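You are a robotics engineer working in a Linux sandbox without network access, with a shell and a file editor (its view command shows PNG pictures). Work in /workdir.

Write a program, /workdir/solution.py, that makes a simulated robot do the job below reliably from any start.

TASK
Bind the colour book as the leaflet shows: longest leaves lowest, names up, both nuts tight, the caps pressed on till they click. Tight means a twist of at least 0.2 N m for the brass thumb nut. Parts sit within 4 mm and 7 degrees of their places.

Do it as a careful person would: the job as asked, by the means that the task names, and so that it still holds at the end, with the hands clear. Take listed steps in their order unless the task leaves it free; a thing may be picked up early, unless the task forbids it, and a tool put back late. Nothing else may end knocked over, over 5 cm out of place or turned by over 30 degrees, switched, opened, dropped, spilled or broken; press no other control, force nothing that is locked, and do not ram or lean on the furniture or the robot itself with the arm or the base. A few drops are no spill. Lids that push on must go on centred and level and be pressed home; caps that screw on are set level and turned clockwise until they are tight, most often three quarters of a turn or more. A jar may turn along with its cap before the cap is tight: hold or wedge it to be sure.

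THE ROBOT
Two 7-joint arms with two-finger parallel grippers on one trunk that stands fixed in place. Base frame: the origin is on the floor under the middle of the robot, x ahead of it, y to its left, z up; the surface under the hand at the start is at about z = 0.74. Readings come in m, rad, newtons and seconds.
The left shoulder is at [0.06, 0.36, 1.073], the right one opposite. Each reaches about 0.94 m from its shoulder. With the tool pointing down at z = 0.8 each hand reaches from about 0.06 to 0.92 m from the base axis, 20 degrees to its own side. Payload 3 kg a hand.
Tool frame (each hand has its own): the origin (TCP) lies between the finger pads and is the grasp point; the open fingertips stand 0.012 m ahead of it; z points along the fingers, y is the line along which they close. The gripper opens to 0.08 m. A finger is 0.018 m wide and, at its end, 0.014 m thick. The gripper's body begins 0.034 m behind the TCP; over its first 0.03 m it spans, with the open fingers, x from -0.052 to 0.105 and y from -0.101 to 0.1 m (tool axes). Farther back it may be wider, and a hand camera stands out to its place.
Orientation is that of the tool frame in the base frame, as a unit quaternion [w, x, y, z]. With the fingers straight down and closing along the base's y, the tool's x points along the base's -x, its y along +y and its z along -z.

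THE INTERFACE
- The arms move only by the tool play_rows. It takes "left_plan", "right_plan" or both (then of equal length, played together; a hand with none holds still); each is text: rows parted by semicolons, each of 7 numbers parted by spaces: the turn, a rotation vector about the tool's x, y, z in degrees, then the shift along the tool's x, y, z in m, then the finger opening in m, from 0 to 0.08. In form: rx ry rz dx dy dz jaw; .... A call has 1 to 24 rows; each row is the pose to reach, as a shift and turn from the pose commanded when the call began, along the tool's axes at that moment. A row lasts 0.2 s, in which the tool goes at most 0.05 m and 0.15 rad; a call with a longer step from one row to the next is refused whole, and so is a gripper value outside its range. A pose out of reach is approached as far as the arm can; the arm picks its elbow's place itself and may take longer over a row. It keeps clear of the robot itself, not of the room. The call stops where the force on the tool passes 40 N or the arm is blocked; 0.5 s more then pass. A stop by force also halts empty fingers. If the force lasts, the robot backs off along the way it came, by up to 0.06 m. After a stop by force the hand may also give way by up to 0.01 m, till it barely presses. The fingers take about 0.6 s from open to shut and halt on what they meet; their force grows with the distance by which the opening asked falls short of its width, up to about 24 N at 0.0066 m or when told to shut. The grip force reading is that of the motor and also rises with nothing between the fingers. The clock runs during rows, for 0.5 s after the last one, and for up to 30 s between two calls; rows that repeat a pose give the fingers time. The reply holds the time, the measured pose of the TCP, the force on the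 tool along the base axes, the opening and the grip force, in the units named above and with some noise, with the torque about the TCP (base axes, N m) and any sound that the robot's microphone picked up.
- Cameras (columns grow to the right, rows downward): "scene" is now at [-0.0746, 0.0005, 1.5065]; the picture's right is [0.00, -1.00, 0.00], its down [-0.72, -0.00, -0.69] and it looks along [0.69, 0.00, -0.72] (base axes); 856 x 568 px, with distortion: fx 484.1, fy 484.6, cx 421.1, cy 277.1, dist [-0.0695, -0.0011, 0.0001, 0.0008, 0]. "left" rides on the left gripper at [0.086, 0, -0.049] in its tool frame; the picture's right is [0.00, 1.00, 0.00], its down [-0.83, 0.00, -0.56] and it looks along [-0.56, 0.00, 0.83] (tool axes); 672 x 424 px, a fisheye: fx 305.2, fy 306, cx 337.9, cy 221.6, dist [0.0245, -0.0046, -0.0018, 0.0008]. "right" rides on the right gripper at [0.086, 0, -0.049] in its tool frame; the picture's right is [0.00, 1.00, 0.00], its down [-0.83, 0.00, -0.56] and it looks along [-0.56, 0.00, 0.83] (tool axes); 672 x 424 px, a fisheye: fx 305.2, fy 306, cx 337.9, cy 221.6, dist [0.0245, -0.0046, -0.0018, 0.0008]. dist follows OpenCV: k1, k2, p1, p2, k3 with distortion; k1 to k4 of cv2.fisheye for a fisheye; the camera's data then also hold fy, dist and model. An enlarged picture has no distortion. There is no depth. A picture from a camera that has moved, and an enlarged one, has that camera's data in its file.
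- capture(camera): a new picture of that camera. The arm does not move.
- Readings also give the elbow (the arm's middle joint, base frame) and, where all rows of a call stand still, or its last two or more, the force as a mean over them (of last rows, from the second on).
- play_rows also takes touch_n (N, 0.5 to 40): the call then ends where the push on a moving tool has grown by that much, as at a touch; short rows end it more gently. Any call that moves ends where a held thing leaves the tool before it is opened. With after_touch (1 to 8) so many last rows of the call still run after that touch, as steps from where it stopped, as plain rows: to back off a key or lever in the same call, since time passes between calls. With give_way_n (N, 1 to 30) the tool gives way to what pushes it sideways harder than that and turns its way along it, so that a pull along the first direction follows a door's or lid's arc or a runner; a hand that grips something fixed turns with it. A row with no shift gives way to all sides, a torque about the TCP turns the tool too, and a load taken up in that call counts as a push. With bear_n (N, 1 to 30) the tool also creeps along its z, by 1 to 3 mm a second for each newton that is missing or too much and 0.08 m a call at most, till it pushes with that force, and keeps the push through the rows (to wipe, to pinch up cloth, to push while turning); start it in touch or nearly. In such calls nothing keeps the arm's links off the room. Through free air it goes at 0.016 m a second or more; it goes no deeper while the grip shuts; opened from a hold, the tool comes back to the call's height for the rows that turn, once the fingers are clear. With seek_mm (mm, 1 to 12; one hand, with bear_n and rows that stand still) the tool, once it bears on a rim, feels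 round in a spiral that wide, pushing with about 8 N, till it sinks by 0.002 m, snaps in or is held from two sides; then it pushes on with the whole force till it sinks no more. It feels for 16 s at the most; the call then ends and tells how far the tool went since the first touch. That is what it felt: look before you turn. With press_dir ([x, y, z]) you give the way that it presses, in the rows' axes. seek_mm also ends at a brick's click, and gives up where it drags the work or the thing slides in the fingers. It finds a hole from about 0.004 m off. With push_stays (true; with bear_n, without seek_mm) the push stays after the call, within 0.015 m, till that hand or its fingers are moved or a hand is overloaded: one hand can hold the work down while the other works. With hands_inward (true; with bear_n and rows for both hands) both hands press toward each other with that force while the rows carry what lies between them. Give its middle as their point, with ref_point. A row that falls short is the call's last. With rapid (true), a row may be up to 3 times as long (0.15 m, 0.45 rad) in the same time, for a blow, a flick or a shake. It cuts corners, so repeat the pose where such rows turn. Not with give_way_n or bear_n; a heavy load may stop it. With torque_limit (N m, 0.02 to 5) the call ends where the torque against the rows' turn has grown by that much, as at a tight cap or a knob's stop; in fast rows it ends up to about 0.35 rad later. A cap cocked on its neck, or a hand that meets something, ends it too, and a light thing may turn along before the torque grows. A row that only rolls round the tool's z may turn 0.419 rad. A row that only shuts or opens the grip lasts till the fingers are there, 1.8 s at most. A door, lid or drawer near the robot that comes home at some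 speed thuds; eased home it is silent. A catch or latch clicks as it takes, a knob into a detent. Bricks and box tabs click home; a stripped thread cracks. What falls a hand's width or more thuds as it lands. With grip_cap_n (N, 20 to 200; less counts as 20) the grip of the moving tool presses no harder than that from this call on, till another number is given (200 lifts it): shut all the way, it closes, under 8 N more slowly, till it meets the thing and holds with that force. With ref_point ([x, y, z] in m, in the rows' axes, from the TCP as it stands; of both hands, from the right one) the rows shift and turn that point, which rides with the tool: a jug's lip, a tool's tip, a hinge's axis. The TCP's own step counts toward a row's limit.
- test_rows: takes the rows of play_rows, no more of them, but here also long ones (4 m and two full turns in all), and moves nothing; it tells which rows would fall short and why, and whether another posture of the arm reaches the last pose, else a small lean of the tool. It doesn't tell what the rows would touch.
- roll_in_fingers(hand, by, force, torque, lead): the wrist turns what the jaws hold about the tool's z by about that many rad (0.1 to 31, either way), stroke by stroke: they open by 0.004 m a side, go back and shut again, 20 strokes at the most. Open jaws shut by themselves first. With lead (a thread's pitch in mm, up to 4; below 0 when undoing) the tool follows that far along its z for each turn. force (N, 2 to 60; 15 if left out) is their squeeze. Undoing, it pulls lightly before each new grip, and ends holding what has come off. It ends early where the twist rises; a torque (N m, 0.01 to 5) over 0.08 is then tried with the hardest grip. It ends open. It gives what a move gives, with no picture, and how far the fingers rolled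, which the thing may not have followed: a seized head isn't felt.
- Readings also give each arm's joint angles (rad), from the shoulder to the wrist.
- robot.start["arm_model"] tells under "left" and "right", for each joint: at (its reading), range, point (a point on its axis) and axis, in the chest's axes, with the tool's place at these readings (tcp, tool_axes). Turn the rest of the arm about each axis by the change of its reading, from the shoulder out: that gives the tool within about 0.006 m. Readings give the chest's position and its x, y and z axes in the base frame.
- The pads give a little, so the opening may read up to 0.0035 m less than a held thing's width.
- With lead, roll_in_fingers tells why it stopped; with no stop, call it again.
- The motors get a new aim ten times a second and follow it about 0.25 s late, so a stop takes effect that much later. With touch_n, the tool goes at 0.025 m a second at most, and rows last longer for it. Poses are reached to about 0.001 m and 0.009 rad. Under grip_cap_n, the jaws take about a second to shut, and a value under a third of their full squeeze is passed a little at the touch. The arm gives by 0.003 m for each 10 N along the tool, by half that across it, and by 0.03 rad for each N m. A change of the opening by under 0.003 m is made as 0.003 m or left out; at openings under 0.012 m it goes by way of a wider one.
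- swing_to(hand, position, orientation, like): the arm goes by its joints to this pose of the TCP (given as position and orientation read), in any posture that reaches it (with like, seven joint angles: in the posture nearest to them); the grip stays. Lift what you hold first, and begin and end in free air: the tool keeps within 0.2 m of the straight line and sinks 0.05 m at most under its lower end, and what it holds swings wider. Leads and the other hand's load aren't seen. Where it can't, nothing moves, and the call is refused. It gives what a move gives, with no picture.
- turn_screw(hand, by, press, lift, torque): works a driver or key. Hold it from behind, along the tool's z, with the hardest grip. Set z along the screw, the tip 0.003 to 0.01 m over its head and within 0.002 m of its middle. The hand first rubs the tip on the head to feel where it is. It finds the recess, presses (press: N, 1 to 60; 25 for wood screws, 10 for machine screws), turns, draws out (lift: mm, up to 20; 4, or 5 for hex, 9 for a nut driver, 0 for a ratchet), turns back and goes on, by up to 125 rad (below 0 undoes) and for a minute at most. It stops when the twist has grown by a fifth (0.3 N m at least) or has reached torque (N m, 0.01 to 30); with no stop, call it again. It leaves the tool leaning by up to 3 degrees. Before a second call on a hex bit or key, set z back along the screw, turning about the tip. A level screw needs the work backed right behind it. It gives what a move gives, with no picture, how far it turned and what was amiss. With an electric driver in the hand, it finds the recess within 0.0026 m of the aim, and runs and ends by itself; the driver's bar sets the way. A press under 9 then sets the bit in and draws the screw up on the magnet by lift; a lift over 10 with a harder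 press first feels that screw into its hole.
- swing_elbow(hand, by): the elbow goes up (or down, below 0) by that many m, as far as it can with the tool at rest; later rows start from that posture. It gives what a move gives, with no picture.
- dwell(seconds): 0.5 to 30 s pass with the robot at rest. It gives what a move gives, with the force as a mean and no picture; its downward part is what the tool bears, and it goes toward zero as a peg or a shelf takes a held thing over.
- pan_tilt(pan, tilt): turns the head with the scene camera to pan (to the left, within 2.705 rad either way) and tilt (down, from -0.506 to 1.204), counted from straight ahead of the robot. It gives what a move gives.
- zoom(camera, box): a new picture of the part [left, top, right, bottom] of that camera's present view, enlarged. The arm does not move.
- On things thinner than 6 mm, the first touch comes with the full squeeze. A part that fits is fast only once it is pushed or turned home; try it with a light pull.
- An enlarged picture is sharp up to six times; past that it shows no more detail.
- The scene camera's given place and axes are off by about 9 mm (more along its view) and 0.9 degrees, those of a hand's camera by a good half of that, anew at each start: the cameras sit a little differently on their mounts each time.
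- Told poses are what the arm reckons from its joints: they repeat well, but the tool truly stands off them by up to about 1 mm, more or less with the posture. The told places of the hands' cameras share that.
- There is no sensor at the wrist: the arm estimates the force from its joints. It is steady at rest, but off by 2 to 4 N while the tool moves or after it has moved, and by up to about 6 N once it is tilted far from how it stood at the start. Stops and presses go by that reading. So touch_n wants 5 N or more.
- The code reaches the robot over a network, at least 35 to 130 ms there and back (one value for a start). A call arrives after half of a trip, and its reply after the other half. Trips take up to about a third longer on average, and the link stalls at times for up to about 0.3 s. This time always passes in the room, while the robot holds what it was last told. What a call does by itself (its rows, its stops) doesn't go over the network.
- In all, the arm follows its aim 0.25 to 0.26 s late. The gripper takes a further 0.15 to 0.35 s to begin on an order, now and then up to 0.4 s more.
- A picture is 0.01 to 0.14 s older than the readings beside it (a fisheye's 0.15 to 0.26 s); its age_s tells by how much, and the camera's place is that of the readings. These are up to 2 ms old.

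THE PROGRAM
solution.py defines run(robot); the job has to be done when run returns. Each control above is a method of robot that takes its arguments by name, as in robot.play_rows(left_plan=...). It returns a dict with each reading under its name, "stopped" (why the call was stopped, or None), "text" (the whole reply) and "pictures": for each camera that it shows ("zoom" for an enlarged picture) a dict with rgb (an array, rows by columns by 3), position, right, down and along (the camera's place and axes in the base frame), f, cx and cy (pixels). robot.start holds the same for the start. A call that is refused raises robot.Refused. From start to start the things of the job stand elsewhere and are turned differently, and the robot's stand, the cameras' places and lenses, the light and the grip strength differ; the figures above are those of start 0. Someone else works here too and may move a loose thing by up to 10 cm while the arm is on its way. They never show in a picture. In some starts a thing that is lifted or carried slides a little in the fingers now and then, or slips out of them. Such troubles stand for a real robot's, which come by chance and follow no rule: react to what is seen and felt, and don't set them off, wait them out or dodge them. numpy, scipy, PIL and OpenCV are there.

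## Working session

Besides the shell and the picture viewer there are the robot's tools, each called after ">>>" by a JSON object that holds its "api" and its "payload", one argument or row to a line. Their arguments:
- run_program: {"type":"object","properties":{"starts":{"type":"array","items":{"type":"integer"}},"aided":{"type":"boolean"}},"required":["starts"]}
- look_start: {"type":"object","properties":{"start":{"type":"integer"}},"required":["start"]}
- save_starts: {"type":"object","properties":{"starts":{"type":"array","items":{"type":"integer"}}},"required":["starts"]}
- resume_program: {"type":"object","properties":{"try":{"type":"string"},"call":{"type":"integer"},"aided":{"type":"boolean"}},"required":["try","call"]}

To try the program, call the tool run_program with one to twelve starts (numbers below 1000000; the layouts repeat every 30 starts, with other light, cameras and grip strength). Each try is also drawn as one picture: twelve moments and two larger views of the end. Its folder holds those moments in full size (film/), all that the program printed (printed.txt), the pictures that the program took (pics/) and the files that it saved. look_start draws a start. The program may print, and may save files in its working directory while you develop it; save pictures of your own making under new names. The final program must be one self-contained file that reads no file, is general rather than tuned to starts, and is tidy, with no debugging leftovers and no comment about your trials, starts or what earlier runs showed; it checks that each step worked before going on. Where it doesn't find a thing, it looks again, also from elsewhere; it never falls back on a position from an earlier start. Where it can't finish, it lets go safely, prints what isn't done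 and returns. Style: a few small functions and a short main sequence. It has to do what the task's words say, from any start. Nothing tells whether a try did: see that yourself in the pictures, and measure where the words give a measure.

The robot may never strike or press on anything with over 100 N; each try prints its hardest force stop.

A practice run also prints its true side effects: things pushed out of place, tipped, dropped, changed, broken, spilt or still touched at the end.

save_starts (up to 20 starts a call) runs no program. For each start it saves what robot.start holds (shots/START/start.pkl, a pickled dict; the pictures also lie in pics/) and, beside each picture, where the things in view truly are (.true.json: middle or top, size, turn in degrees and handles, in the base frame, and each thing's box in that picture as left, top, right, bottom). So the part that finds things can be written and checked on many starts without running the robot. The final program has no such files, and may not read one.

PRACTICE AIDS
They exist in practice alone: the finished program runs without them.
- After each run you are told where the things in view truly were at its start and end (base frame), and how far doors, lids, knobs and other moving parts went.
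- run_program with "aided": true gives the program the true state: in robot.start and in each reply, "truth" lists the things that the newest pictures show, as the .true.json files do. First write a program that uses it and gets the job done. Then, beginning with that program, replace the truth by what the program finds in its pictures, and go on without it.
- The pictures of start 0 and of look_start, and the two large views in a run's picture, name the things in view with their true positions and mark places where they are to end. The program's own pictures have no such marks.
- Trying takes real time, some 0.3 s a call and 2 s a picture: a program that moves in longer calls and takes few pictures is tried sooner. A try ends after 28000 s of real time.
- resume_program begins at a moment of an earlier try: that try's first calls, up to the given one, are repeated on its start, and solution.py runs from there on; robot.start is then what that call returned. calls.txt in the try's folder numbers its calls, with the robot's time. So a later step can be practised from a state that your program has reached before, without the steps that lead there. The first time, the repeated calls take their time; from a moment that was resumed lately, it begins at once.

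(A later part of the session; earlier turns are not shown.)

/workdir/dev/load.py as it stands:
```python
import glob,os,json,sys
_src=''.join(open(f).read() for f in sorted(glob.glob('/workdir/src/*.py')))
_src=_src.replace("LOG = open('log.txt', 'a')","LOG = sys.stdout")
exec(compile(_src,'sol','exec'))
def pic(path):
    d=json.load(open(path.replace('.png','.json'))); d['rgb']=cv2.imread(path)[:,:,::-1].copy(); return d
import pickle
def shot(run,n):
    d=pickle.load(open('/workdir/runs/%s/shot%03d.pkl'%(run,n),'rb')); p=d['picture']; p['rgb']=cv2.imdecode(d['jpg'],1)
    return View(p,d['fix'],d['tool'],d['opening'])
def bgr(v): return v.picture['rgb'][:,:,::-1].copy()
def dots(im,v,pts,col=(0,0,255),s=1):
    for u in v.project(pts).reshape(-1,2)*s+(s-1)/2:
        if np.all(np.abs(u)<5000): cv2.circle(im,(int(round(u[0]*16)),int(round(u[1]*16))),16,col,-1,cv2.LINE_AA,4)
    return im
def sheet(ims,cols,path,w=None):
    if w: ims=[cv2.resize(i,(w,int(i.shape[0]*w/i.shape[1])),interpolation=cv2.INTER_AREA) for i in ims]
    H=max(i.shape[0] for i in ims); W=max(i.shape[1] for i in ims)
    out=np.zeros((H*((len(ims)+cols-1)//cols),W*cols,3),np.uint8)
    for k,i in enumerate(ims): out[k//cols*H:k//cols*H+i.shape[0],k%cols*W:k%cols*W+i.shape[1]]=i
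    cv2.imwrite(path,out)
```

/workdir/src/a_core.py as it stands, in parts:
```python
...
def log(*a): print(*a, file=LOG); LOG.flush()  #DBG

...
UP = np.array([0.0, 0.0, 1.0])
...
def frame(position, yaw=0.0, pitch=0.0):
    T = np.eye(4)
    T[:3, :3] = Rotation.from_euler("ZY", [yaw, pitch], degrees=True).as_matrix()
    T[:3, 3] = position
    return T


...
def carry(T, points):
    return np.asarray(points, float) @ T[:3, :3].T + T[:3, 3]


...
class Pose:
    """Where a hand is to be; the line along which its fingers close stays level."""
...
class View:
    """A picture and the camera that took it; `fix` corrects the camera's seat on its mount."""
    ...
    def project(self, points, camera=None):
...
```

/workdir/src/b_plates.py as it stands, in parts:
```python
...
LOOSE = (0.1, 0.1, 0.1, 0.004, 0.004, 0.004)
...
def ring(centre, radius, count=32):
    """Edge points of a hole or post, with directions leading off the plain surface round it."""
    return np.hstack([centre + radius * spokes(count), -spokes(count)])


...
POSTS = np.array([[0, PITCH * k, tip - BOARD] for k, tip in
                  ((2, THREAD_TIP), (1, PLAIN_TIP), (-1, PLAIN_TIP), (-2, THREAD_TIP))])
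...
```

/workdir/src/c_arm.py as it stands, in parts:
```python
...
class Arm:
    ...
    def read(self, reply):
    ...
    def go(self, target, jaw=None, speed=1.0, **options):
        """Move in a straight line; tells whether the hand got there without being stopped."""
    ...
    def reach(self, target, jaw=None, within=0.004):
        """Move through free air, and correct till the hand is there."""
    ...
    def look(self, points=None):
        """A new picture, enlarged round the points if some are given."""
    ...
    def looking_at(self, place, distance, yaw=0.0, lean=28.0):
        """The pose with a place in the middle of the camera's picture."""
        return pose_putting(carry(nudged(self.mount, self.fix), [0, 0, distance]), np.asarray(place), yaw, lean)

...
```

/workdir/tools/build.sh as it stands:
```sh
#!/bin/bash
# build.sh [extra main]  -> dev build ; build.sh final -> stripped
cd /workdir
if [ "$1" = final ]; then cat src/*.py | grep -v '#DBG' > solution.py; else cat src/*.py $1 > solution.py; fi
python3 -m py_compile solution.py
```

>>> {"api": "run_program", "payload": {
  "starts": [0,2]
}}

```text
start 0: the program crashed; ended at 254 s after 166 calls; force stops 1, the hardest at 42 N; side effects: book green1 is still touched; picture: runs/012_start0/film.png
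truly, at the start (base frame, m): clay shade leaf middle [0.796, 0.372, 0.759], turned -90.0 degrees; sage shade leaf middle [0.653, 0.372, 0.759], turned -90.0 degrees; pine shade leaf middle [0.781, 0.298, 0.759], turned -90.0 degrees; mist shade leaf middle [0.638, 0.298, 0.759], turned -90.0 degrees; peach shade leaf middle [0.819, 0.224, 0.759], turned -90.0 degrees; brick shade leaf middle [0.676, 0.224, 0.759], turned -90.0 degrees; moss shade leaf middle [0.804, 0.15, 0.759], turned -90.0 degrees; amber shade leaf middle [0.661, 0.15, 0.759], turned -90.0 degrees; willow shade leaf middle [0.818, -0.11, 0.759], turned -90.0 degrees; ivy shade leaf middle [0.675, -0.11, 0.759], turned -90.0 degrees; rust shade leaf middle [0.781, -0.184, 0.759], turned -90.0 degrees; shell shade leaf middle [0.638, -0.184, 0.759], turned -90.0 degrees; fern shade leaf middle [0.796, -0.258, 0.759], turned -90.0 degrees; apricot shade leaf middle [0.653, -0.258, 0.759], turned -90.0 degrees; clamp bar middle [0.588, 0.02, 0.76], turned -90.0 degrees; brass thumb nut middle [0.747, -0.371, 0.756], turned 157.0 degrees
truly, at the end (base frame, m): clay shade leaf middle [0.662, -0.027, 0.777], turned -85.0 degrees; sage shade leaf middle [0.653, 0.372, 0.759], turned -90.0 degrees; pine shade leaf middle [0.722, 0.056, 0.791], turned -91.0 degrees; mist shade leaf middle [0.638, 0.298, 0.759], turned -90.0 degrees; peach shade leaf middle [0.819, 0.224, 0.759], turned -90.0 degrees; brick shade leaf middle [0.72, -0.021, 0.795], turned -92.0 degrees; moss shade leaf middle [0.804, 0.15, 0.759], turned -90.0 degrees; amber shade leaf middle [0.661, 0.15, 0.759], turned -90.0 degrees; willow shade leaf middle [0.819, -0.11, 0.759], turned -90.0 degrees; ivy shade leaf middle [0.718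, 0.05, 0.798], turned -100.0 degrees; rust shade leaf middle [0.718, -0.013, 0.763], turned -90.0 degrees; shell shade leaf middle [0.638, -0.184, 0.759], turned -90.0 degrees; fern shade leaf middle [0.659, 0.065, 0.78], turned -90.0 degrees; apricot shade leaf middle [0.653, -0.258, 0.759], turned -90.0 degrees; clamp bar middle [0.587, 0.02, 0.76], turned -89.0 degrees; brass thumb nut middle [0.747, -0.371, 0.756], turned 157.0 degrees
Traceback (most recent call last):
  File "solution.py", line 759, in run
    lay_leaf(arm, leaf, level, side)
    ~~~~~~~~^^^^^^^^^^^^^^^^^^^^^^^^
  File "solution.py", line 740, in lay_leaf
    held = pick_plate(arm, leaf, grip)
  File "solution.py", line 692, in pick_plate
    arm.reach(grip.on(plate, arm).shifted(0.008 * UP))
    ~~~~~~~~~^^^^^^^^^^^^^^^^^^^^^^^^^^^^^^^^^^^^^^^^^
  File "solution.py", line 473, in reach
    raise Trouble(f"the {self.side} hand does not get to {target.position.round(3)}")
<run_path>.Trouble: the left hand does not get to [0.801 0.15  0.775]

start 2: the program crashed; ended at 265 s after 167 calls; force stops 1, the hardest at 45 N; side effects: book back is still touched; picture: runs/012_start2/film.png
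truly, at the start (base frame, m): clay shade leaf middle [0.846, 0.422, 0.759], turned -90.0 degrees; sage shade leaf middle [0.703, 0.422, 0.759], turned -90.0 degrees; pine shade leaf middle [0.831, 0.348, 0.759], turned -90.0 degrees; mist shade leaf middle [0.688, 0.348, 0.759], turned -90.0 degrees; peach shade leaf middle [0.869, 0.274, 0.759], turned -90.0 degrees; brick shade leaf middle [0.726, 0.274, 0.759], turned -90.0 degrees; moss shade leaf middle [0.854, 0.2, 0.759], turned -90.0 degrees; amber shade leaf middle [0.711, 0.2, 0.759], turned -90.0 degrees; willow shade leaf middle [0.868, -0.06, 0.759], turned -90.0 degrees; ivy shade leaf middle [0.725, -0.06, 0.759], turned -90.0 degrees; rust shade leaf middle [0.831, -0.134, 0.759], turned -90.0 degrees; shell shade leaf middle [0.688, -0.134, 0.759], turned -90.0 degrees; fern shade leaf middle [0.846, -0.208, 0.759], turned -90.0 degrees; apricot shade leaf middle [0.703, -0.208, 0.759], turned -90.0 degrees; clamp bar middle [0.638, 0.07, 0.76], turned -90.0 degrees; brass thumb nut middle [0.86, -0.339, 0.751], turned 54.0 degrees
truly, at the end (base frame, m): clay shade leaf middle [0.784, 0.034, 0.773], turned -90.0 degrees; sage shade leaf middle [0.703, 0.422, 0.759], turned -90.0 degrees; pine shade leaf middle [0.769, 0.104, 0.763], turned -89.0 degrees; mist shade leaf middle [0.688, 0.348, 0.759], turned -90.0 degrees; peach shade leaf middle [0.869, 0.274, 0.759], turned -90.0 degrees; brick shade leaf middle [0.776, 0.034, 0.768], turned -91.0 degrees; moss shade leaf middle [0.854, 0.2, 0.759], turned -90.0 degrees; amber shade leaf middle [0.711, 0.2, 0.759], turned -90.0 degrees; willow shade leaf middle [0.869, -0.06, 0.759], turned -90.0 degrees; ivy shade leaf middle [0.776,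 0.105, 0.768], turned -89.0 degrees; rust shade leaf middle [0.768, 0.037, 0.763], turned -92.0 degrees; shell shade leaf middle [0.688, -0.134, 0.759], turned -90.0 degrees; fern shade leaf middle [0.783, 0.106, 0.773], turned -91.0 degrees; apricot shade leaf middle [0.703, -0.208, 0.759], turned -90.0 degrees; clamp bar middle [0.638, 0.07, 0.76], turned -90.0 degrees; brass thumb nut middle [0.86, -0.34, 0.751], turned 56.0 degrees
Traceback (most recent call last):
  File "solution.py", line 759, in run
    lay_leaf(arm, leaf, level, side)
    ~~~~~~~~^^^^^^^^^^^^^^^^^^^^^^^^
  File "solution.py", line 740, in lay_leaf
    held = pick_plate(arm, leaf, grip)
  File "solution.py", line 692, in pick_plate
    arm.reach(grip.on(plate, arm).shifted(0.008 * UP))
    ~~~~~~~~~^^^^^^^^^^^^^^^^^^^^^^^^^^^^^^^^^^^^^^^^^
  File "solution.py", line 473, in reach
    raise Trouble(f"the {self.side} hand does not get to {target.position.round(3)}")
<run_path>.Trouble: the left hand does not get to [0.851 0.201 0.775]
```

```bash
cd /workdir && cat > tools/lg.sh <<'E'
#!/bin/bash
# lg.sh run pattern nlines : compact log
sed -E 's/ j \[[^]]*\]//; s/ +/ /g; s/\[ /[/g; s/ \]/]/g' /workdir/runs/$1/log.txt | grep -a -A${3:-30} -m1 -E "$2" | cut -c1-${4:-200}
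E
chmod +x tools/lg.sh; tools/lg.sh 012_start0 'LEAF 0 -1' 46; tail -4 runs/012_start0/log.txt;  tail -4 runs/012_start2/log.txt; grep -a -E 'in hand|seated|LEAF' runs/012_start2/log.txt
```

```text
LEAF 0 -1 right
 r 8 err [-0.2 0.3 -0.1] -0.4 0.2 at [0.7981 -0.1806 0.8394] -1 25 f [-1. 0.8 -0.5] w 0.0619 99.8 
 r 5 err [0.2 -0.1 0.3] 0.2 0.1 at [0.7985 -0.181 0.7932] 0 25 f [-0.3 0.3 -0.7] w 0.0619 101.5 
 shot 24
pick 0.156 [0.8451 -0.1825 0.7599] 0.12430412700920103
 r 4 err [-0.3 -0. -0.] -0.1 -0.3 at [0.7979 -0.1826 0.7746] 0 25 f [0. 0.6 -0.1] w 0.0619 103.1 
 r 4 err [0.9 0.3 -0.6] -0.1 0.1 at [0.7991 -0.1823 0.766] 0 25 f [-0.5 1.1 -0.4] w 0.0619 104.5 {'touch_n': 10} 
 r 2 err [-1. -0.4 0.4] -0.1 0.1 at [0.7981 -0.1827 0.7664] 0 25 f [-0.2 1.3 -0.4] w 0.0451 106.1 
 r 5 err [0.3 0.1 0.6] 0.1 0.0 at [0.7984 -0.1826 0.8366] 0 25 f [-0.5 0.9 0.] w 0.0451 107.7 
 r 8 err [-0.4 0.2 -0.9] 0.2 -0.1 at [0.7347 -0.0142 0.8351] 0 25 f [-1.1 1.3 -1.1] w 0.0451 109.9 
 shot 25
 in hand [-0.8509 0.4387 0.479] [-0.0207 0.1146 0.0863] [1. 0.88 1. 0.94 1.]
 r 5 err [0.5 0.3 -0.2] 0.2 -0.2 at [0.7364 -0.0144 0.8292] 0 25 f [-1.3 0.7 -0.5] w 0.0451 111.7 
 r 6 err [0.3 -0.1 0.3] -0.2 0.1 at [0.7362 -0.0148 0.8207] 0 25 f [-1. 1.3 -0.3] w 0.0451 113.5 {'touch_n': 8} 
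 shot 26
 r 9 err [0.1 -0.3 1.9] -0.2 0.1 at [0.736 -0.015 0.7758] 0 25 f [-0.6 1.5 1.6] w 0.0451 116.6 {'touch_n': 10} 
 r 2 err [0.1 0.5 0.] 0.0 0.1 at [0.7361 -0.0145 0.7758] 0 26 f [-0.9 1.1 3.9] w 0.0533 118.5 
 r 5 err [-0.1 -0.4 -2.] -0.1 -0.1 at [0.736 -0.0149 0.8425] 0 25 f [-2.1 0.3 -0.1] w 0.0533 120.2 
 shot 27
 seated None None [1. 0.95 0.22 0.41 0.53]
LEAF 0 1 left
 r 7 err [-0.4 0.1 0.3] 0.0 -0.0 at [0.7356 -0.0148 0.9803] 0 25 f [-1.5 0.3 0.6] w 0.0533 122.4 
 r 14 err [1.8 -0.7 0.4] 0.1 0.1 at [0.5518 -0.4407 0.9804] -40 10 f [0. 1. -0.4] w 0.0533 125.8 
 l 11 err [0.4 0. 1.5] -0.2 0.2 at [0.7984 0.299 0.841] -1 25 f [0.6 4.3 0.9] w 0.0619 128.7 
 l 5 err [0.5 -1.4 0.2] 0.2 0.1 at [0.7985 0.2976 0.7935] 0 25 f [-0.2 0.8 -0.8] w 0.0619 130.3 
 shot 28
pick 0.156 [0.8435 0.2978 0.7589] 0.12510230636789121
 l 4 err [-0.2 0.8 0.1] 0.1 -0.2 at [0.7964 0.2985 0.7737] 0 25 f [-0.8 2.1 -0.6] w 0.0619 131.9 
 l 4 err [0.1 0.4 0.2] 0.2 -0.0 at [0.7967 0.2981 0.7658] 0 25 f [-0.4 3. 0.1] w 0.0619 133.3 {'touch_n': 10} 
 l 2 err [0.1 -0.5 -0.5] -0.4 0.1 at [0.7968 0.2976 0.7653] 0 25 f [0.9 2.3 0.1] w 0.0454 135.1 
 l 5 err [-0.5 0.2 0.3] 0.1 0.0 at [0.7963 0.2978 0.8362] 0 25 f [0.7 3.6 -0.7] w 0.0454 136.7 
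 l 9 err [-0.4 -0.4 0.6] 0.1 -0.0 at [0.7336 0.0552 0.8365] 0 25 f [0.4 1.7 -0.7] w 0.0454 139.1 
 shot 29
 in hand [0.3236 -0.6037 0.8662] [-0.0477 0.043 -0.3553] [1. 1. 0.92 0.88 1.]
 l 5 err [0. 0.2 0.1] -0.3 -0.1 at [0.7337 0.0562 0.8291] 0 25 f [0.1 2.6 0.3] w 0.0454 140.9 
 l 6 err [0.6 0.1 1.9] -0.0 0.6 at [0.7343 0.0561 0.8219] 0 26 f [0. 4.6 3.3] w 0.0451 142.7 {'touch_n': 8} 
 shot 30
 l 9 err [0.4 -0.4 32.7] -0.1 0.6 at [0.7341 0.0556 0.8062] 0 26 f [-1.4 3.6 0.4] w 0.0454 144.5 {'touch_n': 10} stopped in row 4 (left hand): the force on the tool changed by as much as was asked; th
 l 2 err [0. 1.1 0.2] 0.2 -0.6 at [0.7341 0.0567 0.8064] 0 25 f [-1.2 3. 0.8] w 0.0533 145.5 
 l 4 err [-0.5 -0.4 -0.2] 0.0 0.0 at [0.7336 0.0563 0.8443] 0 25 f [-0.2 4.2 -0.5] w 0.0533 146.9 
 shot 31
 seated None None [0. 0.2 0.1 0.31 0.22]
LEAF 1 -1 left
 l 7 err [0.1 -0.2 0.6] -0.1 0.2 at [0.6849 0.2236 0.8401] 0 25 f [0.5 2.2 -1.9] w 0.0624 149.2 
 l 5 err [0. -0.1 -0.4] -0.1 -0.4 at [0.6848 0.2237 0.7924] 0 25 f [0.5 2.5 -0.1] w 0.0624 150.8 
 shot 32
pick 0.141 [0.7307 0.2239 0.7592] 0.14159871966021126
pick 0.111 [0.844  0.1498 0.7599] -0.04412947237974163
    l 4 err [ 1.5 -1.  10.4] -0.2 0.3 at [0.8021 0.1488 0.785 ] 0 25 f [-2.2  4.5 14. ] w 0.0624 j [ 0.1  1.   0.1  1.5 -0.6  0.3 -2.4] 251.8   
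    l 4 err [ 2.  -0.9 11.6] -0.7 0.6 at [0.8026 0.1489 0.7862] -1 26 f [-5.5  7.3 29. ] w 0.0624 j [ 0.1  1.   0.1  1.5 -0.6  0.3 -2.4] 253.2   
    l 4 err [ 2.  -4.1 11.9] -0.9 0.3 at [0.8026 0.1457 0.7865] -1 25 f [-1.7  0.8  1.9] w 0.0624 j [ 0.1  1.   0.1  1.5 -0.6  0.3 -2.4] 254.2  stopped in row 2 (left hand): the force on the tool passed its limit at 42 N (the readings are from after the stop); the commanded pose is now the measured one 
pick 0.111 [0.8947 0.201  0.7605] 0.18025203378131133
    l 4 err [ 1.  -0.6 11.2] -0.0 0.2 at [0.8523 0.2002 0.7864] 0 25 f [-1.8  1.4 12.6] w 0.0621 j [-0.   1.1  0.3  1.3 -0.6  0.4 -2.5] 262.2   
    l 4 err [ 2.  -0.4 11.6] -0.6 0.5 at [0.8533 0.2004 0.7868] 0 26 f [-1.4  0.5 28.2] w 0.0621 j [-0.   1.1  0.3  1.3 -0.6  0.4 -2.5] 263.6   
    l 4 err [ 2.5 -3.7 11.8] -0.8 0.3 at [0.8538 0.1971 0.787 ] -1 25 f [-0.3 -3.3 -1.9] w 0.0621 j [-0.   1.1  0.3  1.3 -0.6  0.4 -2.6] 264.8  stopped in row 3 (left hand): the force on the tool passed its limit at 45 N (the readings are from after the stop); the commanded pose is now the measured one 
LEAF 0 -1 right
   in hand [ 0.8754  0.3208 -0.3885] [-0.1208  0.2978  0.2922] [1. 1. 1. 1. 1.]
   in hand [-0.3549  0.1712  0.0101] [-0.1068  0.2394 -0.0166] [1. 1. 1. 1. 1.]
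   seated [ 0.0707  0.4232 -0.8357] [-0.0464 -0.4565 -0.1489] [1.   1.   0.98 0.88 0.91]
LEAF 0 1 left
   in hand [-0.1097 -0.2434 -0.0181] [-0.0339  0.8128 -0.022 ] [1. 1. 1. 1. 1.]
   in hand [0.0138 0.1495 0.2191] [ 0.0138 -0.2468 -0.034 ] [1.   0.96 1.   1.   1.  ]
   seated [ 0.6572 -0.6786 -2.0787] [-0.0514 -0.38    0.3045] [0.96 0.92 1.   0.84 0.88]
LEAF 1 -1 left
   in hand [ 0.3029 -0.5026  0.8729] [-0.0768  0.0463 -0.3491] [1. 1. 1. 1. 1.]
   seated [ 0.4859 -0.4698 -0.4781] [-0.0749  0.7864 -0.5662] [1.   1.   1.   0.84 0.94]
LEAF 1 1 right
   in hand [0.0432 0.0039 0.5857] [0.0026 0.264  0.0542] [1. 1. 1. 1. 1.]
   seated [ 0.575   0.6863 -0.328 ] [-0.0216  0.3691 -0.0052] [1.   1.   1.   0.84 0.72]
LEAF 2 1 right
   in hand [0.5355 0.3678 0.6942] [-0.0488  0.0142 -0.0486] [1.   0.92 1.   1.   1.  ]
   seated [-0.0956 -0.4436  0.5124] [-0.0146  0.2257 -0.5942] [1.   1.   1.   0.75 0.69]
LEAF 2 -1 left
   in hand [ 0.0211 -0.0211  0.3579] [-0.0716 -0.1974  0.0863] [1.   1.   0.96 1.   1.  ]
   seated [ 0.7959 -0.0358  0.5413] [-0.0473 -0.0441 -0.2219] [1.   1.   1.   0.97 0.94]
LEAF 3 1 left
```

View /workdir/runs/012_start0/film.png

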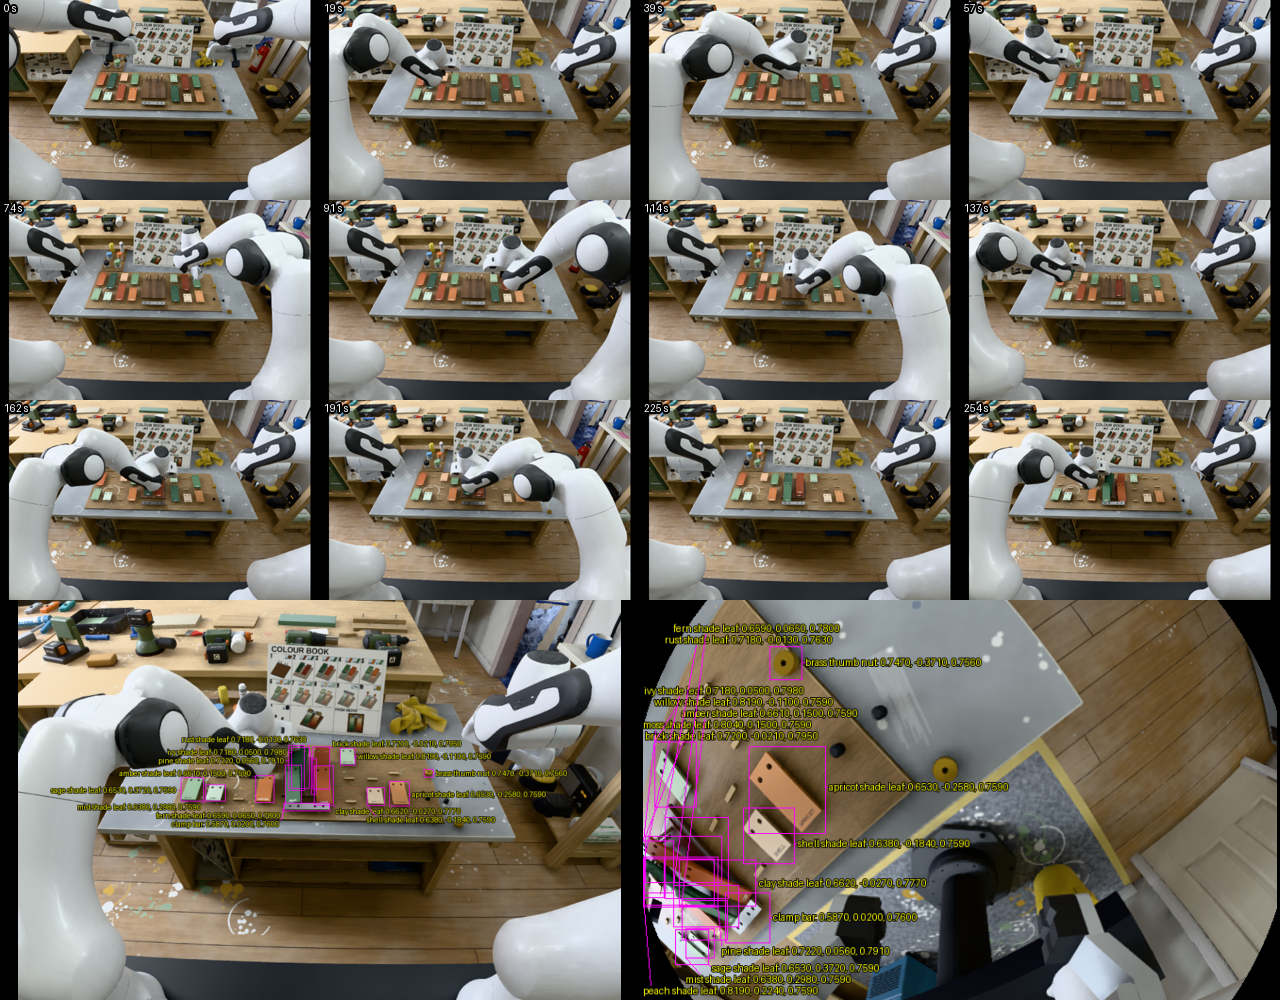

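```bash
cd /workdir && grep -a -E 'calib|fit_board|in hand|LEAF' runs/012_start0/log.txt; grep -a -E 'calib|fit_board' runs/012_start2/log.txt;  python3 - <<'E'
exec(open('/workdir/dev/load.py').read())
ims=[bgr(shot('012_start0',n))[60:400] for n in (26,29,30,31)]
sheet(ims,2,'/tmp/s.png')
E
```

```text
calib 81 [ 0.5122 -0.3928  0.4116] [ 1.1941 -0.0908 -3.5466 -1.0566] 0.16123996240074234
fit_board [0.7807 0.0197 0.7595] 0.0 98 0.83
calib 66 [-0.2822  0.2773  0.2299] [-0.0228  3.0864  8.1438 -0.4435] 0.2096126099221607
fit_board [0.7821 0.0217 0.7605] 0.11 99 0.85
LEAF 0 -1 right
   in hand [-0.8509  0.4387  0.479 ] [-0.0207  0.1146  0.0863] [1.   0.88 1.   0.94 1.  ]
LEAF 0 1 left
   in hand [ 0.3236 -0.6037  0.8662] [-0.0477  0.043  -0.3553] [1.   1.   0.92 0.88 1.  ]
LEAF 1 -1 left
   in hand [ 0.1037 -0.3255  0.5112] [-0.1273 -0.0804 -0.1146] [1.   1.   0.92 0.81 1.  ]
LEAF 1 1 right
   in hand [-0.2328  0.4179 -0.5117] [-0.2626 -0.0527  0.135 ] [1.   1.   1.   0.97 1.  ]
LEAF 2 1 right
   in hand [0.1387 0.3481 1.0985] [-0.1944 -0.315   0.0943] [1.   0.96 1.   1.   1.  ]
   in hand [-0.0022 -0.1119  0.0932] [-0.1361  0.0036  0.0185] [1. 1. 1. 1. 1.]
LEAF 2 -1 left
   in hand [ 0.3113 -0.5208  1.2033] [-0.1334 -1.1993 -0.0556] [1.   1.   0.92 0.94 1.  ]
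LEAF 3 1 left
calib 82 [0.0185 0.2249 0.3904] [ 1.0437  1.2698 -7.3612 -0.423 ] 0.16431508177744547
fit_board [0.8318 0.0711 0.7593] 0.17 98 0.8
calib 63 [ 0.4752 -0.0123  0.2022] [-1.2444  2.8468 -5.6677  0.1283] 0.1199565119007957
fit_board [0.8311 0.0701 0.7602] -0.08 98 0.82
```

View /tmp/s.png

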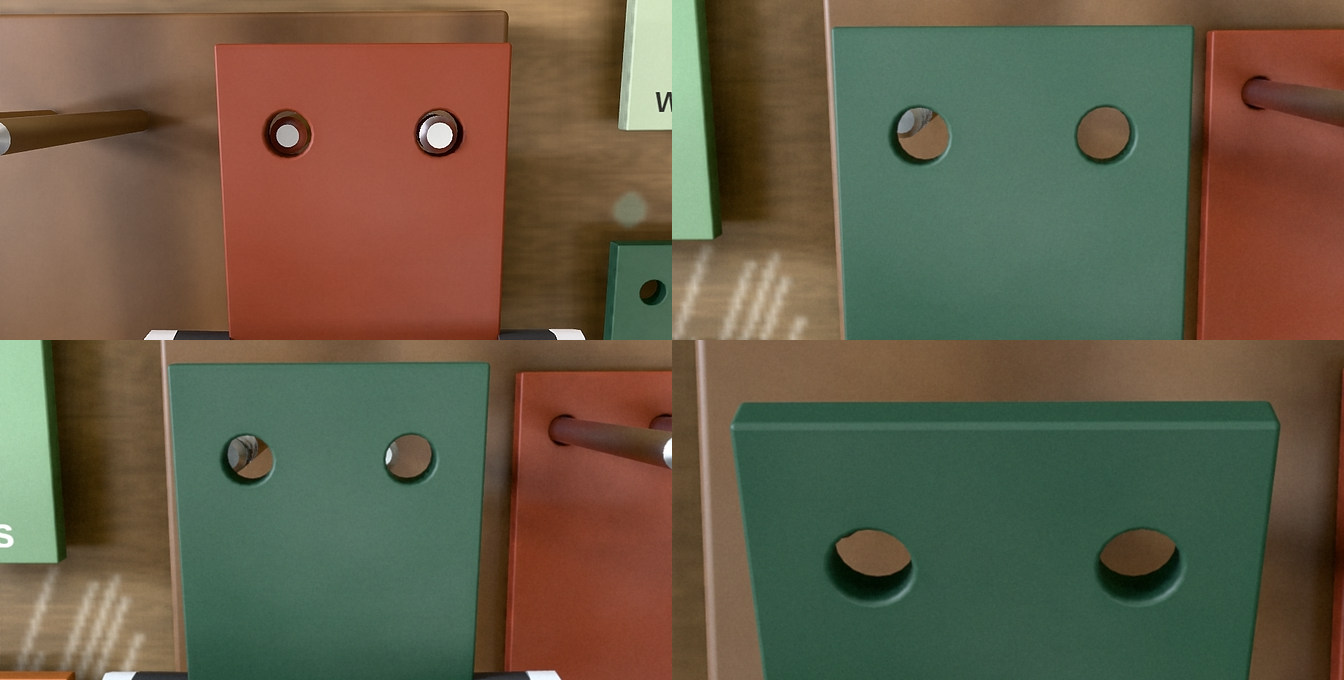

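```bash
cd /workdir && grep -a -B3 -A1 fit_board runs/012_start0/log.txt | cut -c1-150; python3 - <<'E'
exec(open('/workdir/dev/load.py').read())
ims=[]
B=frame([0.7807,0.0197,0.7595]); B2=frame([0.7821,0.0217,0.7605],.11)
for n,b in ((10,B),(21,B2),(28+1,B),(27,B2)):
    v=shot('012_start0',n); im=bgr(v)
    dots(im,v,carry(b,np.vstack([ring(p-0.0012*UP,.003,10)[:,:3] for p in POSTS])),(0,255,0))
    dots(im,v,carry(b,np.vstack([ring(p*[1,1,0]+[0,0,.005],.003,10)[:,:3] for p in POSTS])),(0,255,255))
    dots(im,v,carry(b,[[x,y,0] for x in (.02,) for y in np.linspace(-.06,.06,13)]),(255,255,0))
    ims.append(im[60:400])
sheet(ims,2,'/tmp/s.png')
E
```

```text
    l 5 err [-0.1  0.2  0.2] 0.1 -0.1 at [0.7379 0.0206 0.8702] 0 28 f [1.  3.5 0.1] w 0.0799 j [ 0.2  0.8  0.3  1.6 -0.9  0.5 -2. ] 40.8   
    l 4 err [-0.1 -0.6  0.2] 0.1 -0.1 at [0.7379 0.0198 0.8329] 0 28 f [ 1.   2.2 -0.4] w 0.0799 j [ 0.3  0.8  0.2  1.6 -0.9  0.4 -2. ] 42.2   
  shot 10
fit_board [0.7807 0.0197 0.7595] 0.0 98 0.83
    l 6 err [-0.2 -0.1 -0.1] 0.0 0.0 at [0.7377 0.0197 0.9243] 0 28 f [-0.9  3.8  0.1] w 0.0799 j [ 0.2  0.7  0.3  1.6 -0.8  0.5 -2.1] 44.2   
--
    r 14 err [-0.3 -0.1  0.1] -0.4 0.4 at [0.744  0.021  0.8701] 0 28 f [-1.2 -0.4 -0.4] w 0.0799 j [ 0.5  0.8  0.1  1.5 -0.6  0.5 -2.1] 85.1   
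    r 4 err [0.5 0.1 0.1] 0.1 -0.1 at [0.7448 0.0212 0.8432] 0 28 f [-0.4 -0.4 -0.3] w 0.0799 j [ 0.5  0.9  0.   1.5 -0.6  0.4 -2.1] 86.5   
  shot 21
fit_board [0.7821 0.0217 0.7605] 0.11 99 0.85
    r 6 err [-0.6 -0.2  0. ] 0.0 0.0 at [0.7442 0.021  0.9342] 0 28 f [-1.8  0.2 -1. ] w 0.0799 j [ 0.4  0.7  0.1  1.5 -0.6  0.6 -2.2] 88.5   
```

View /tmp/s.png

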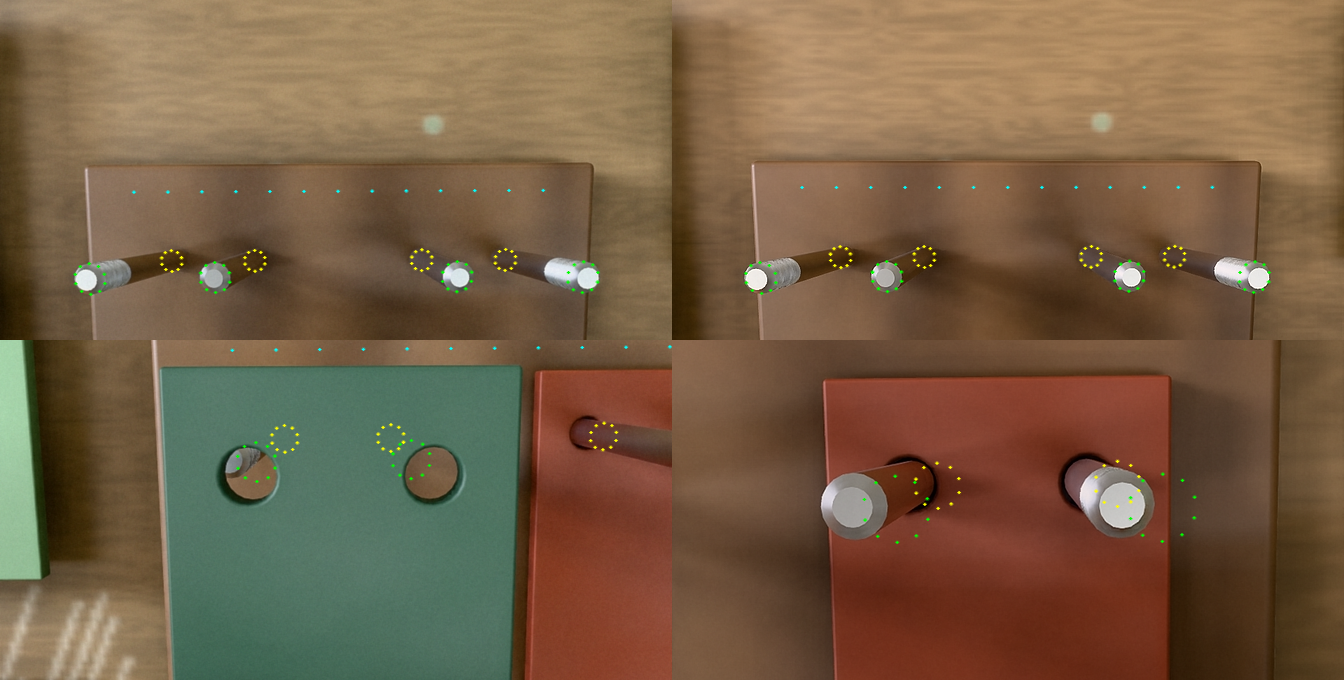

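```bash
cd /workdir && cat dev/e3.py | head -40; ls runs/007_start0/pics runs/007_start0; python3 -c "
import json
d=json.load(open('shots/0/pics/000_scene.true.json'))
print(str(d)[:900])"
```

```text
def box(A,P,half):
    v=A.shot(); X=np.array([v['right'],v['down'],v['along']])@(np.array(P)-v['position']); r=np.hypot(X[0],X[1]); t=np.arctan2(r,X[2])
    u,w=v['cx']+v['f']*t*X[0]/r,v['cy']+v['f']*t*X[1]/r
    return [int(u-half),int(w-half),int(u+half),int(w+half)]
def run(robot):
    L,R=Arm(robot,'left'),Arm(robot,'right'); data=[]
    R.go([0.5,-0.4,1.0],ori(-180+10))
    def S(A,P,half):
        A.take(robot.dwell(seconds=0.5)); data.append((A.side,A.shot(box(A,P,half)),A.p,A.R))
    # camera on the robot side, low: side views
    R.go([0.70,-0.385,0.86],ori(-180,0)); R.go([0.70,-0.385,0.775],ori(-180,-12)); S(R,[0.747,-0.371,0.756],50)
    R.go([0.60,-0.385,0.83],ori(-180,0)); R.go([0.575,-0.385,0.78],ori(-180,-12)); S(R,[0.635,-0.365,0.75],50)
    R.go([0.5,-0.4,1.0],ori(-180))
    L.go([0.72,0.05,0.88],ori(180,0)); L.go([0.735,0.053,0.825],ori(180,-12)); S(L,[0.783,0.055,0.80],75)
    L.go([0.60,0.05,0.95],ori(180,0))
    L.go([0.45,0.06,1.1],ori(90,0),jaw=0.03)
    r=robot.capture(camera='scene')['pictures']['scene']
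    X=np.array([r['right'],r['down'],r['along']])@(L.p+[0,0.02,0.04]-r['position']); u,w=r['cx']+r['f']*X[0]/X[2],r['cy']+r['f']*X[1]/X[2]
    data.append(('scene',robot.zoom(camera='scene',box=[int(u-90),int(w-80),int(u+90),int(w+70)])['pictures']['zoom'],L.p,L.R))
    L.go([0.45,0.06,1.1],ori(180,0),jaw=0.03)
    data.append(('scene',robot.zoom(camera='scene',box=[int(u-90),int(w-80),int(u+90),int(w+70)])['pictures']['zoom'],L.p,L.R))
    data.append(('left',L.shot([236,250,436,420]),L.p,L.R))
    pickle.dump(data,open('data.pkl','wb'))
runs/007_start0:
calls.txt
data.pkl
film
film.png
log.txt
pics
printed.txt
solution.py

runs/007_start0/pics:
000_left.json
000_left.png
000_right.json
000_right.png
000_scene.json
000_scene.png
006_right.json
006_right.png
007_zoom.json
007_zoom.png
012_right.json
012_right.png
013_zoom.json
013_zoom.png
019_left.json
019_left.png
020_zoom.json
020_zoom.png
024_scene.json
024_scene.png
025_zoom.json
025_zoom.png
027_zoom.json
027_zoom.png
028_zoom.json
028_zoom.png
{'time_s': 0.0, 'things': [{'name': 'clay shade leaf', 'centre': [0.796, 0.372, 0.759], 'size': [0.046, 0.126, 0.005], 'yaw': -90.0, 'tilt': 0, 'foot_top_z': [0.757, 0.762], 'box': [247, 207, 279, 243]}, {'name': 'sage shade leaf', 'centre': [0.653, 0.372, 0.759], 'size': [0.046, 0.096, 0.005], 'yaw': -90.0, 'tilt': 0, 'foot_top_z': [0.757, 0.762], 'box': [231, 252, 263, 285]}, {'name': 'pine shade leaf', 'centre': [0.781, 0.298, 0.759], 'size': [0.046, 0.156, 0.005], 'yaw': -90.0, 'tilt': 0, 'foot_top_z': [0.757, 0.762], 'box': [276, 207, 309, 253]}, {'name': 'mist shade leaf', 'centre': [0.638, 0.298, 0.759], 'size': [0.046, 0.066, 0.005], 'yaw': -90.0, 'tilt': 0, 'foot_top_z': [0.757, 0.762], 'box': [266, 262, 294, 285]}, {'name': 'peach shade leaf', 'centre': [0.819, 0.224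, 0.759], 'size': [0.046, 0.081, 0.005], 'yaw': -90.0, 'tilt': 0, 'foot_top_z': [0.757, 0.762], 'box': [315, 207,
```

```bash
cd /workdir && cat > dev/m3.py <<'E'


def run(robot):
    left, right = Arm(robot, 'left'), Arm(robot, 'right')
    left.partner, right.partner = right, left
    out = []
    right.reach(Pose(np.array([0.55, -0.30, 0.92]), -90, 0), jaw=0.06)
    left.reach(Pose(np.array([0.55, 0.30, 1.15]), 90, 0), jaw=0.08)
    P = np.array([0.55, -0.03, 0.88])
    for yaw, lean, lyaw, llean in ((-90, 0, 90, -30), (-180, 0, 90, -30), (-90, -60, 90, -15), (-90, -80, 90, 15)):
        right.go(Pose(P, yaw, lean))
        left.go(left.looking_at(carry(right.T, [0, 0, -0.04]), 0.33, lyaw, llean))
        v = left.look(carry(right.T, [[x, y, z] for x in (-.06, .11) for y in (-.11, .11) for z in (.02, -.1)]))
        out.append(right.T)
    pickle.dump(out, open('T.pkl', 'wb'))
E
tools/build.sh dev/m3.py
```

```text
(no output)
```

>>> {"api": "run_program", "payload": {
  "starts": [2]
}}

```text
start 2: the program ran to its end; ended at 27 s after 14 calls; force stops 0; side effects: none; picture: runs/013_start2/film.png
truly, at the start (base frame, m): clay shade leaf middle [0.846, 0.422, 0.759], turned -90.0 degrees; sage shade leaf middle [0.703, 0.422, 0.759], turned -90.0 degrees; pine shade leaf middle [0.831, 0.348, 0.759], turned -90.0 degrees; mist shade leaf middle [0.688, 0.348, 0.759], turned -90.0 degrees; peach shade leaf middle [0.869, 0.274, 0.759], turned -90.0 degrees; brick shade leaf middle [0.726, 0.274, 0.759], turned -90.0 degrees; moss shade leaf middle [0.854, 0.2, 0.759], turned -90.0 degrees; amber shade leaf middle [0.711, 0.2, 0.759], turned -90.0 degrees; willow shade leaf middle [0.868, -0.06, 0.759], turned -90.0 degrees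; ivy shade leaf middle [0.725, -0.06, 0.759], turned -90.0 degrees; rust shade leaf middle [0.831, -0.134, 0.759], turned -90.0 degrees; shell shade leaf middle [0.688, -0.134, 0.759], turned -90.0 degrees; fern shade leaf middle [0.846, -0.208, 0.759], turned -90.0 degrees; apricot shade leaf middle [0.703, -0.208, 0.759], turned -90.0 degrees; clamp bar middle [0.638, 0.07, 0.76], turned -90.0 degrees; brass thumb nut middle [0.86, -0.339, 0.751], turned 54.0 degrees
truly, at the end (base frame, m): clay shade leaf middle [0.846, 0.422, 0.759], turned -90.0 degrees; sage shade leaf middle [0.703, 0.422, 0.759], turned -90.0 degrees; pine shade leaf middle [0.831, 0.348, 0.759], turned -90.0 degrees; mist shade leaf middle [0.688, 0.348, 0.759], turned -90.0 degrees; peach shade leaf middle [0.869, 0.274, 0.759], turned -90.0 degrees; brick shade leaf middle [0.726, 0.274, 0.759], turned -90.0 degrees; moss shade leaf middle [0.854, 0.2, 0.759], turned -90.0 degrees; amber shade leaf middle [0.711, 0.2, 0.759], turned -90.0 degrees; willow shade leaf middle [0.868, -0.06, 0.759], turned -90.0 degrees; ivy shade leaf middle [0.725, -0.06, 0.759], turned -90.0 degrees; rust shade leaf middle [0.831, -0.134, 0.759], turned -90.0 degrees; shell shade leaf middle [0.688, -0.134, 0.759], turned -90.0 degrees; fern shade leaf middle [0.846, -0.208, 0.759], turned -90.0 degrees; apricot shade leaf middle [0.703, -0.208, 0.759], turned -90.0 degrees; clamp bar middle [0.638, 0.07, 0.76], turned -90.0 degrees; brass thumb nut middle [0.86, -0.339, 0.751], turned 54.0 degrees
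```

```bash
cd /workdir && cat > dev/t9.py <<'E'
exec(open('/workdir/dev/load.py').read())
Ts=pickle.load(open('runs/013_start2/T.pkl','rb'))
fix=np.r_[np.radians([0.0185,0.2249,0.3904]),np.array([1.04,1.27,-7.36])/1e3]
ims=[]
def line(im,v,T,a,b,col):
    uv=v.project(carry(T,np.linspace(a,b,10))).astype(np.int32); cv2.polylines(im,[uv],False,col,1,cv2.LINE_AA)
for k,T in enumerate(Ts):
    v=shot('013_start2',k+1); v=View(v.picture,fix); im=bgr(v)
    for z,hx,col in ((-.034,.02,(0,0,255)),(-.06,.032,(0,200,0))):
        c=[[hx,.1,z],[hx,-.1,z],[-hx,-.1,z],[-hx,.1,z]]
        for i in range(4): line(im,v,T,c[i],c[(i+1)%4],col)
    for y in (-.03,.03):
        c=[[.009,y,.012],[-.009,y,.012],[-.009,y*.044/.03,.012],[.009,y*.044/.03,.012]]
        for i in range(4): line(im,v,T,c[i],c[(i+1)%4],(255,128,0))
    ims.append(im)
sheet(ims,2,'/tmp/s.png')
E
python3 dev/t9.py
```

```text
(no output)
```

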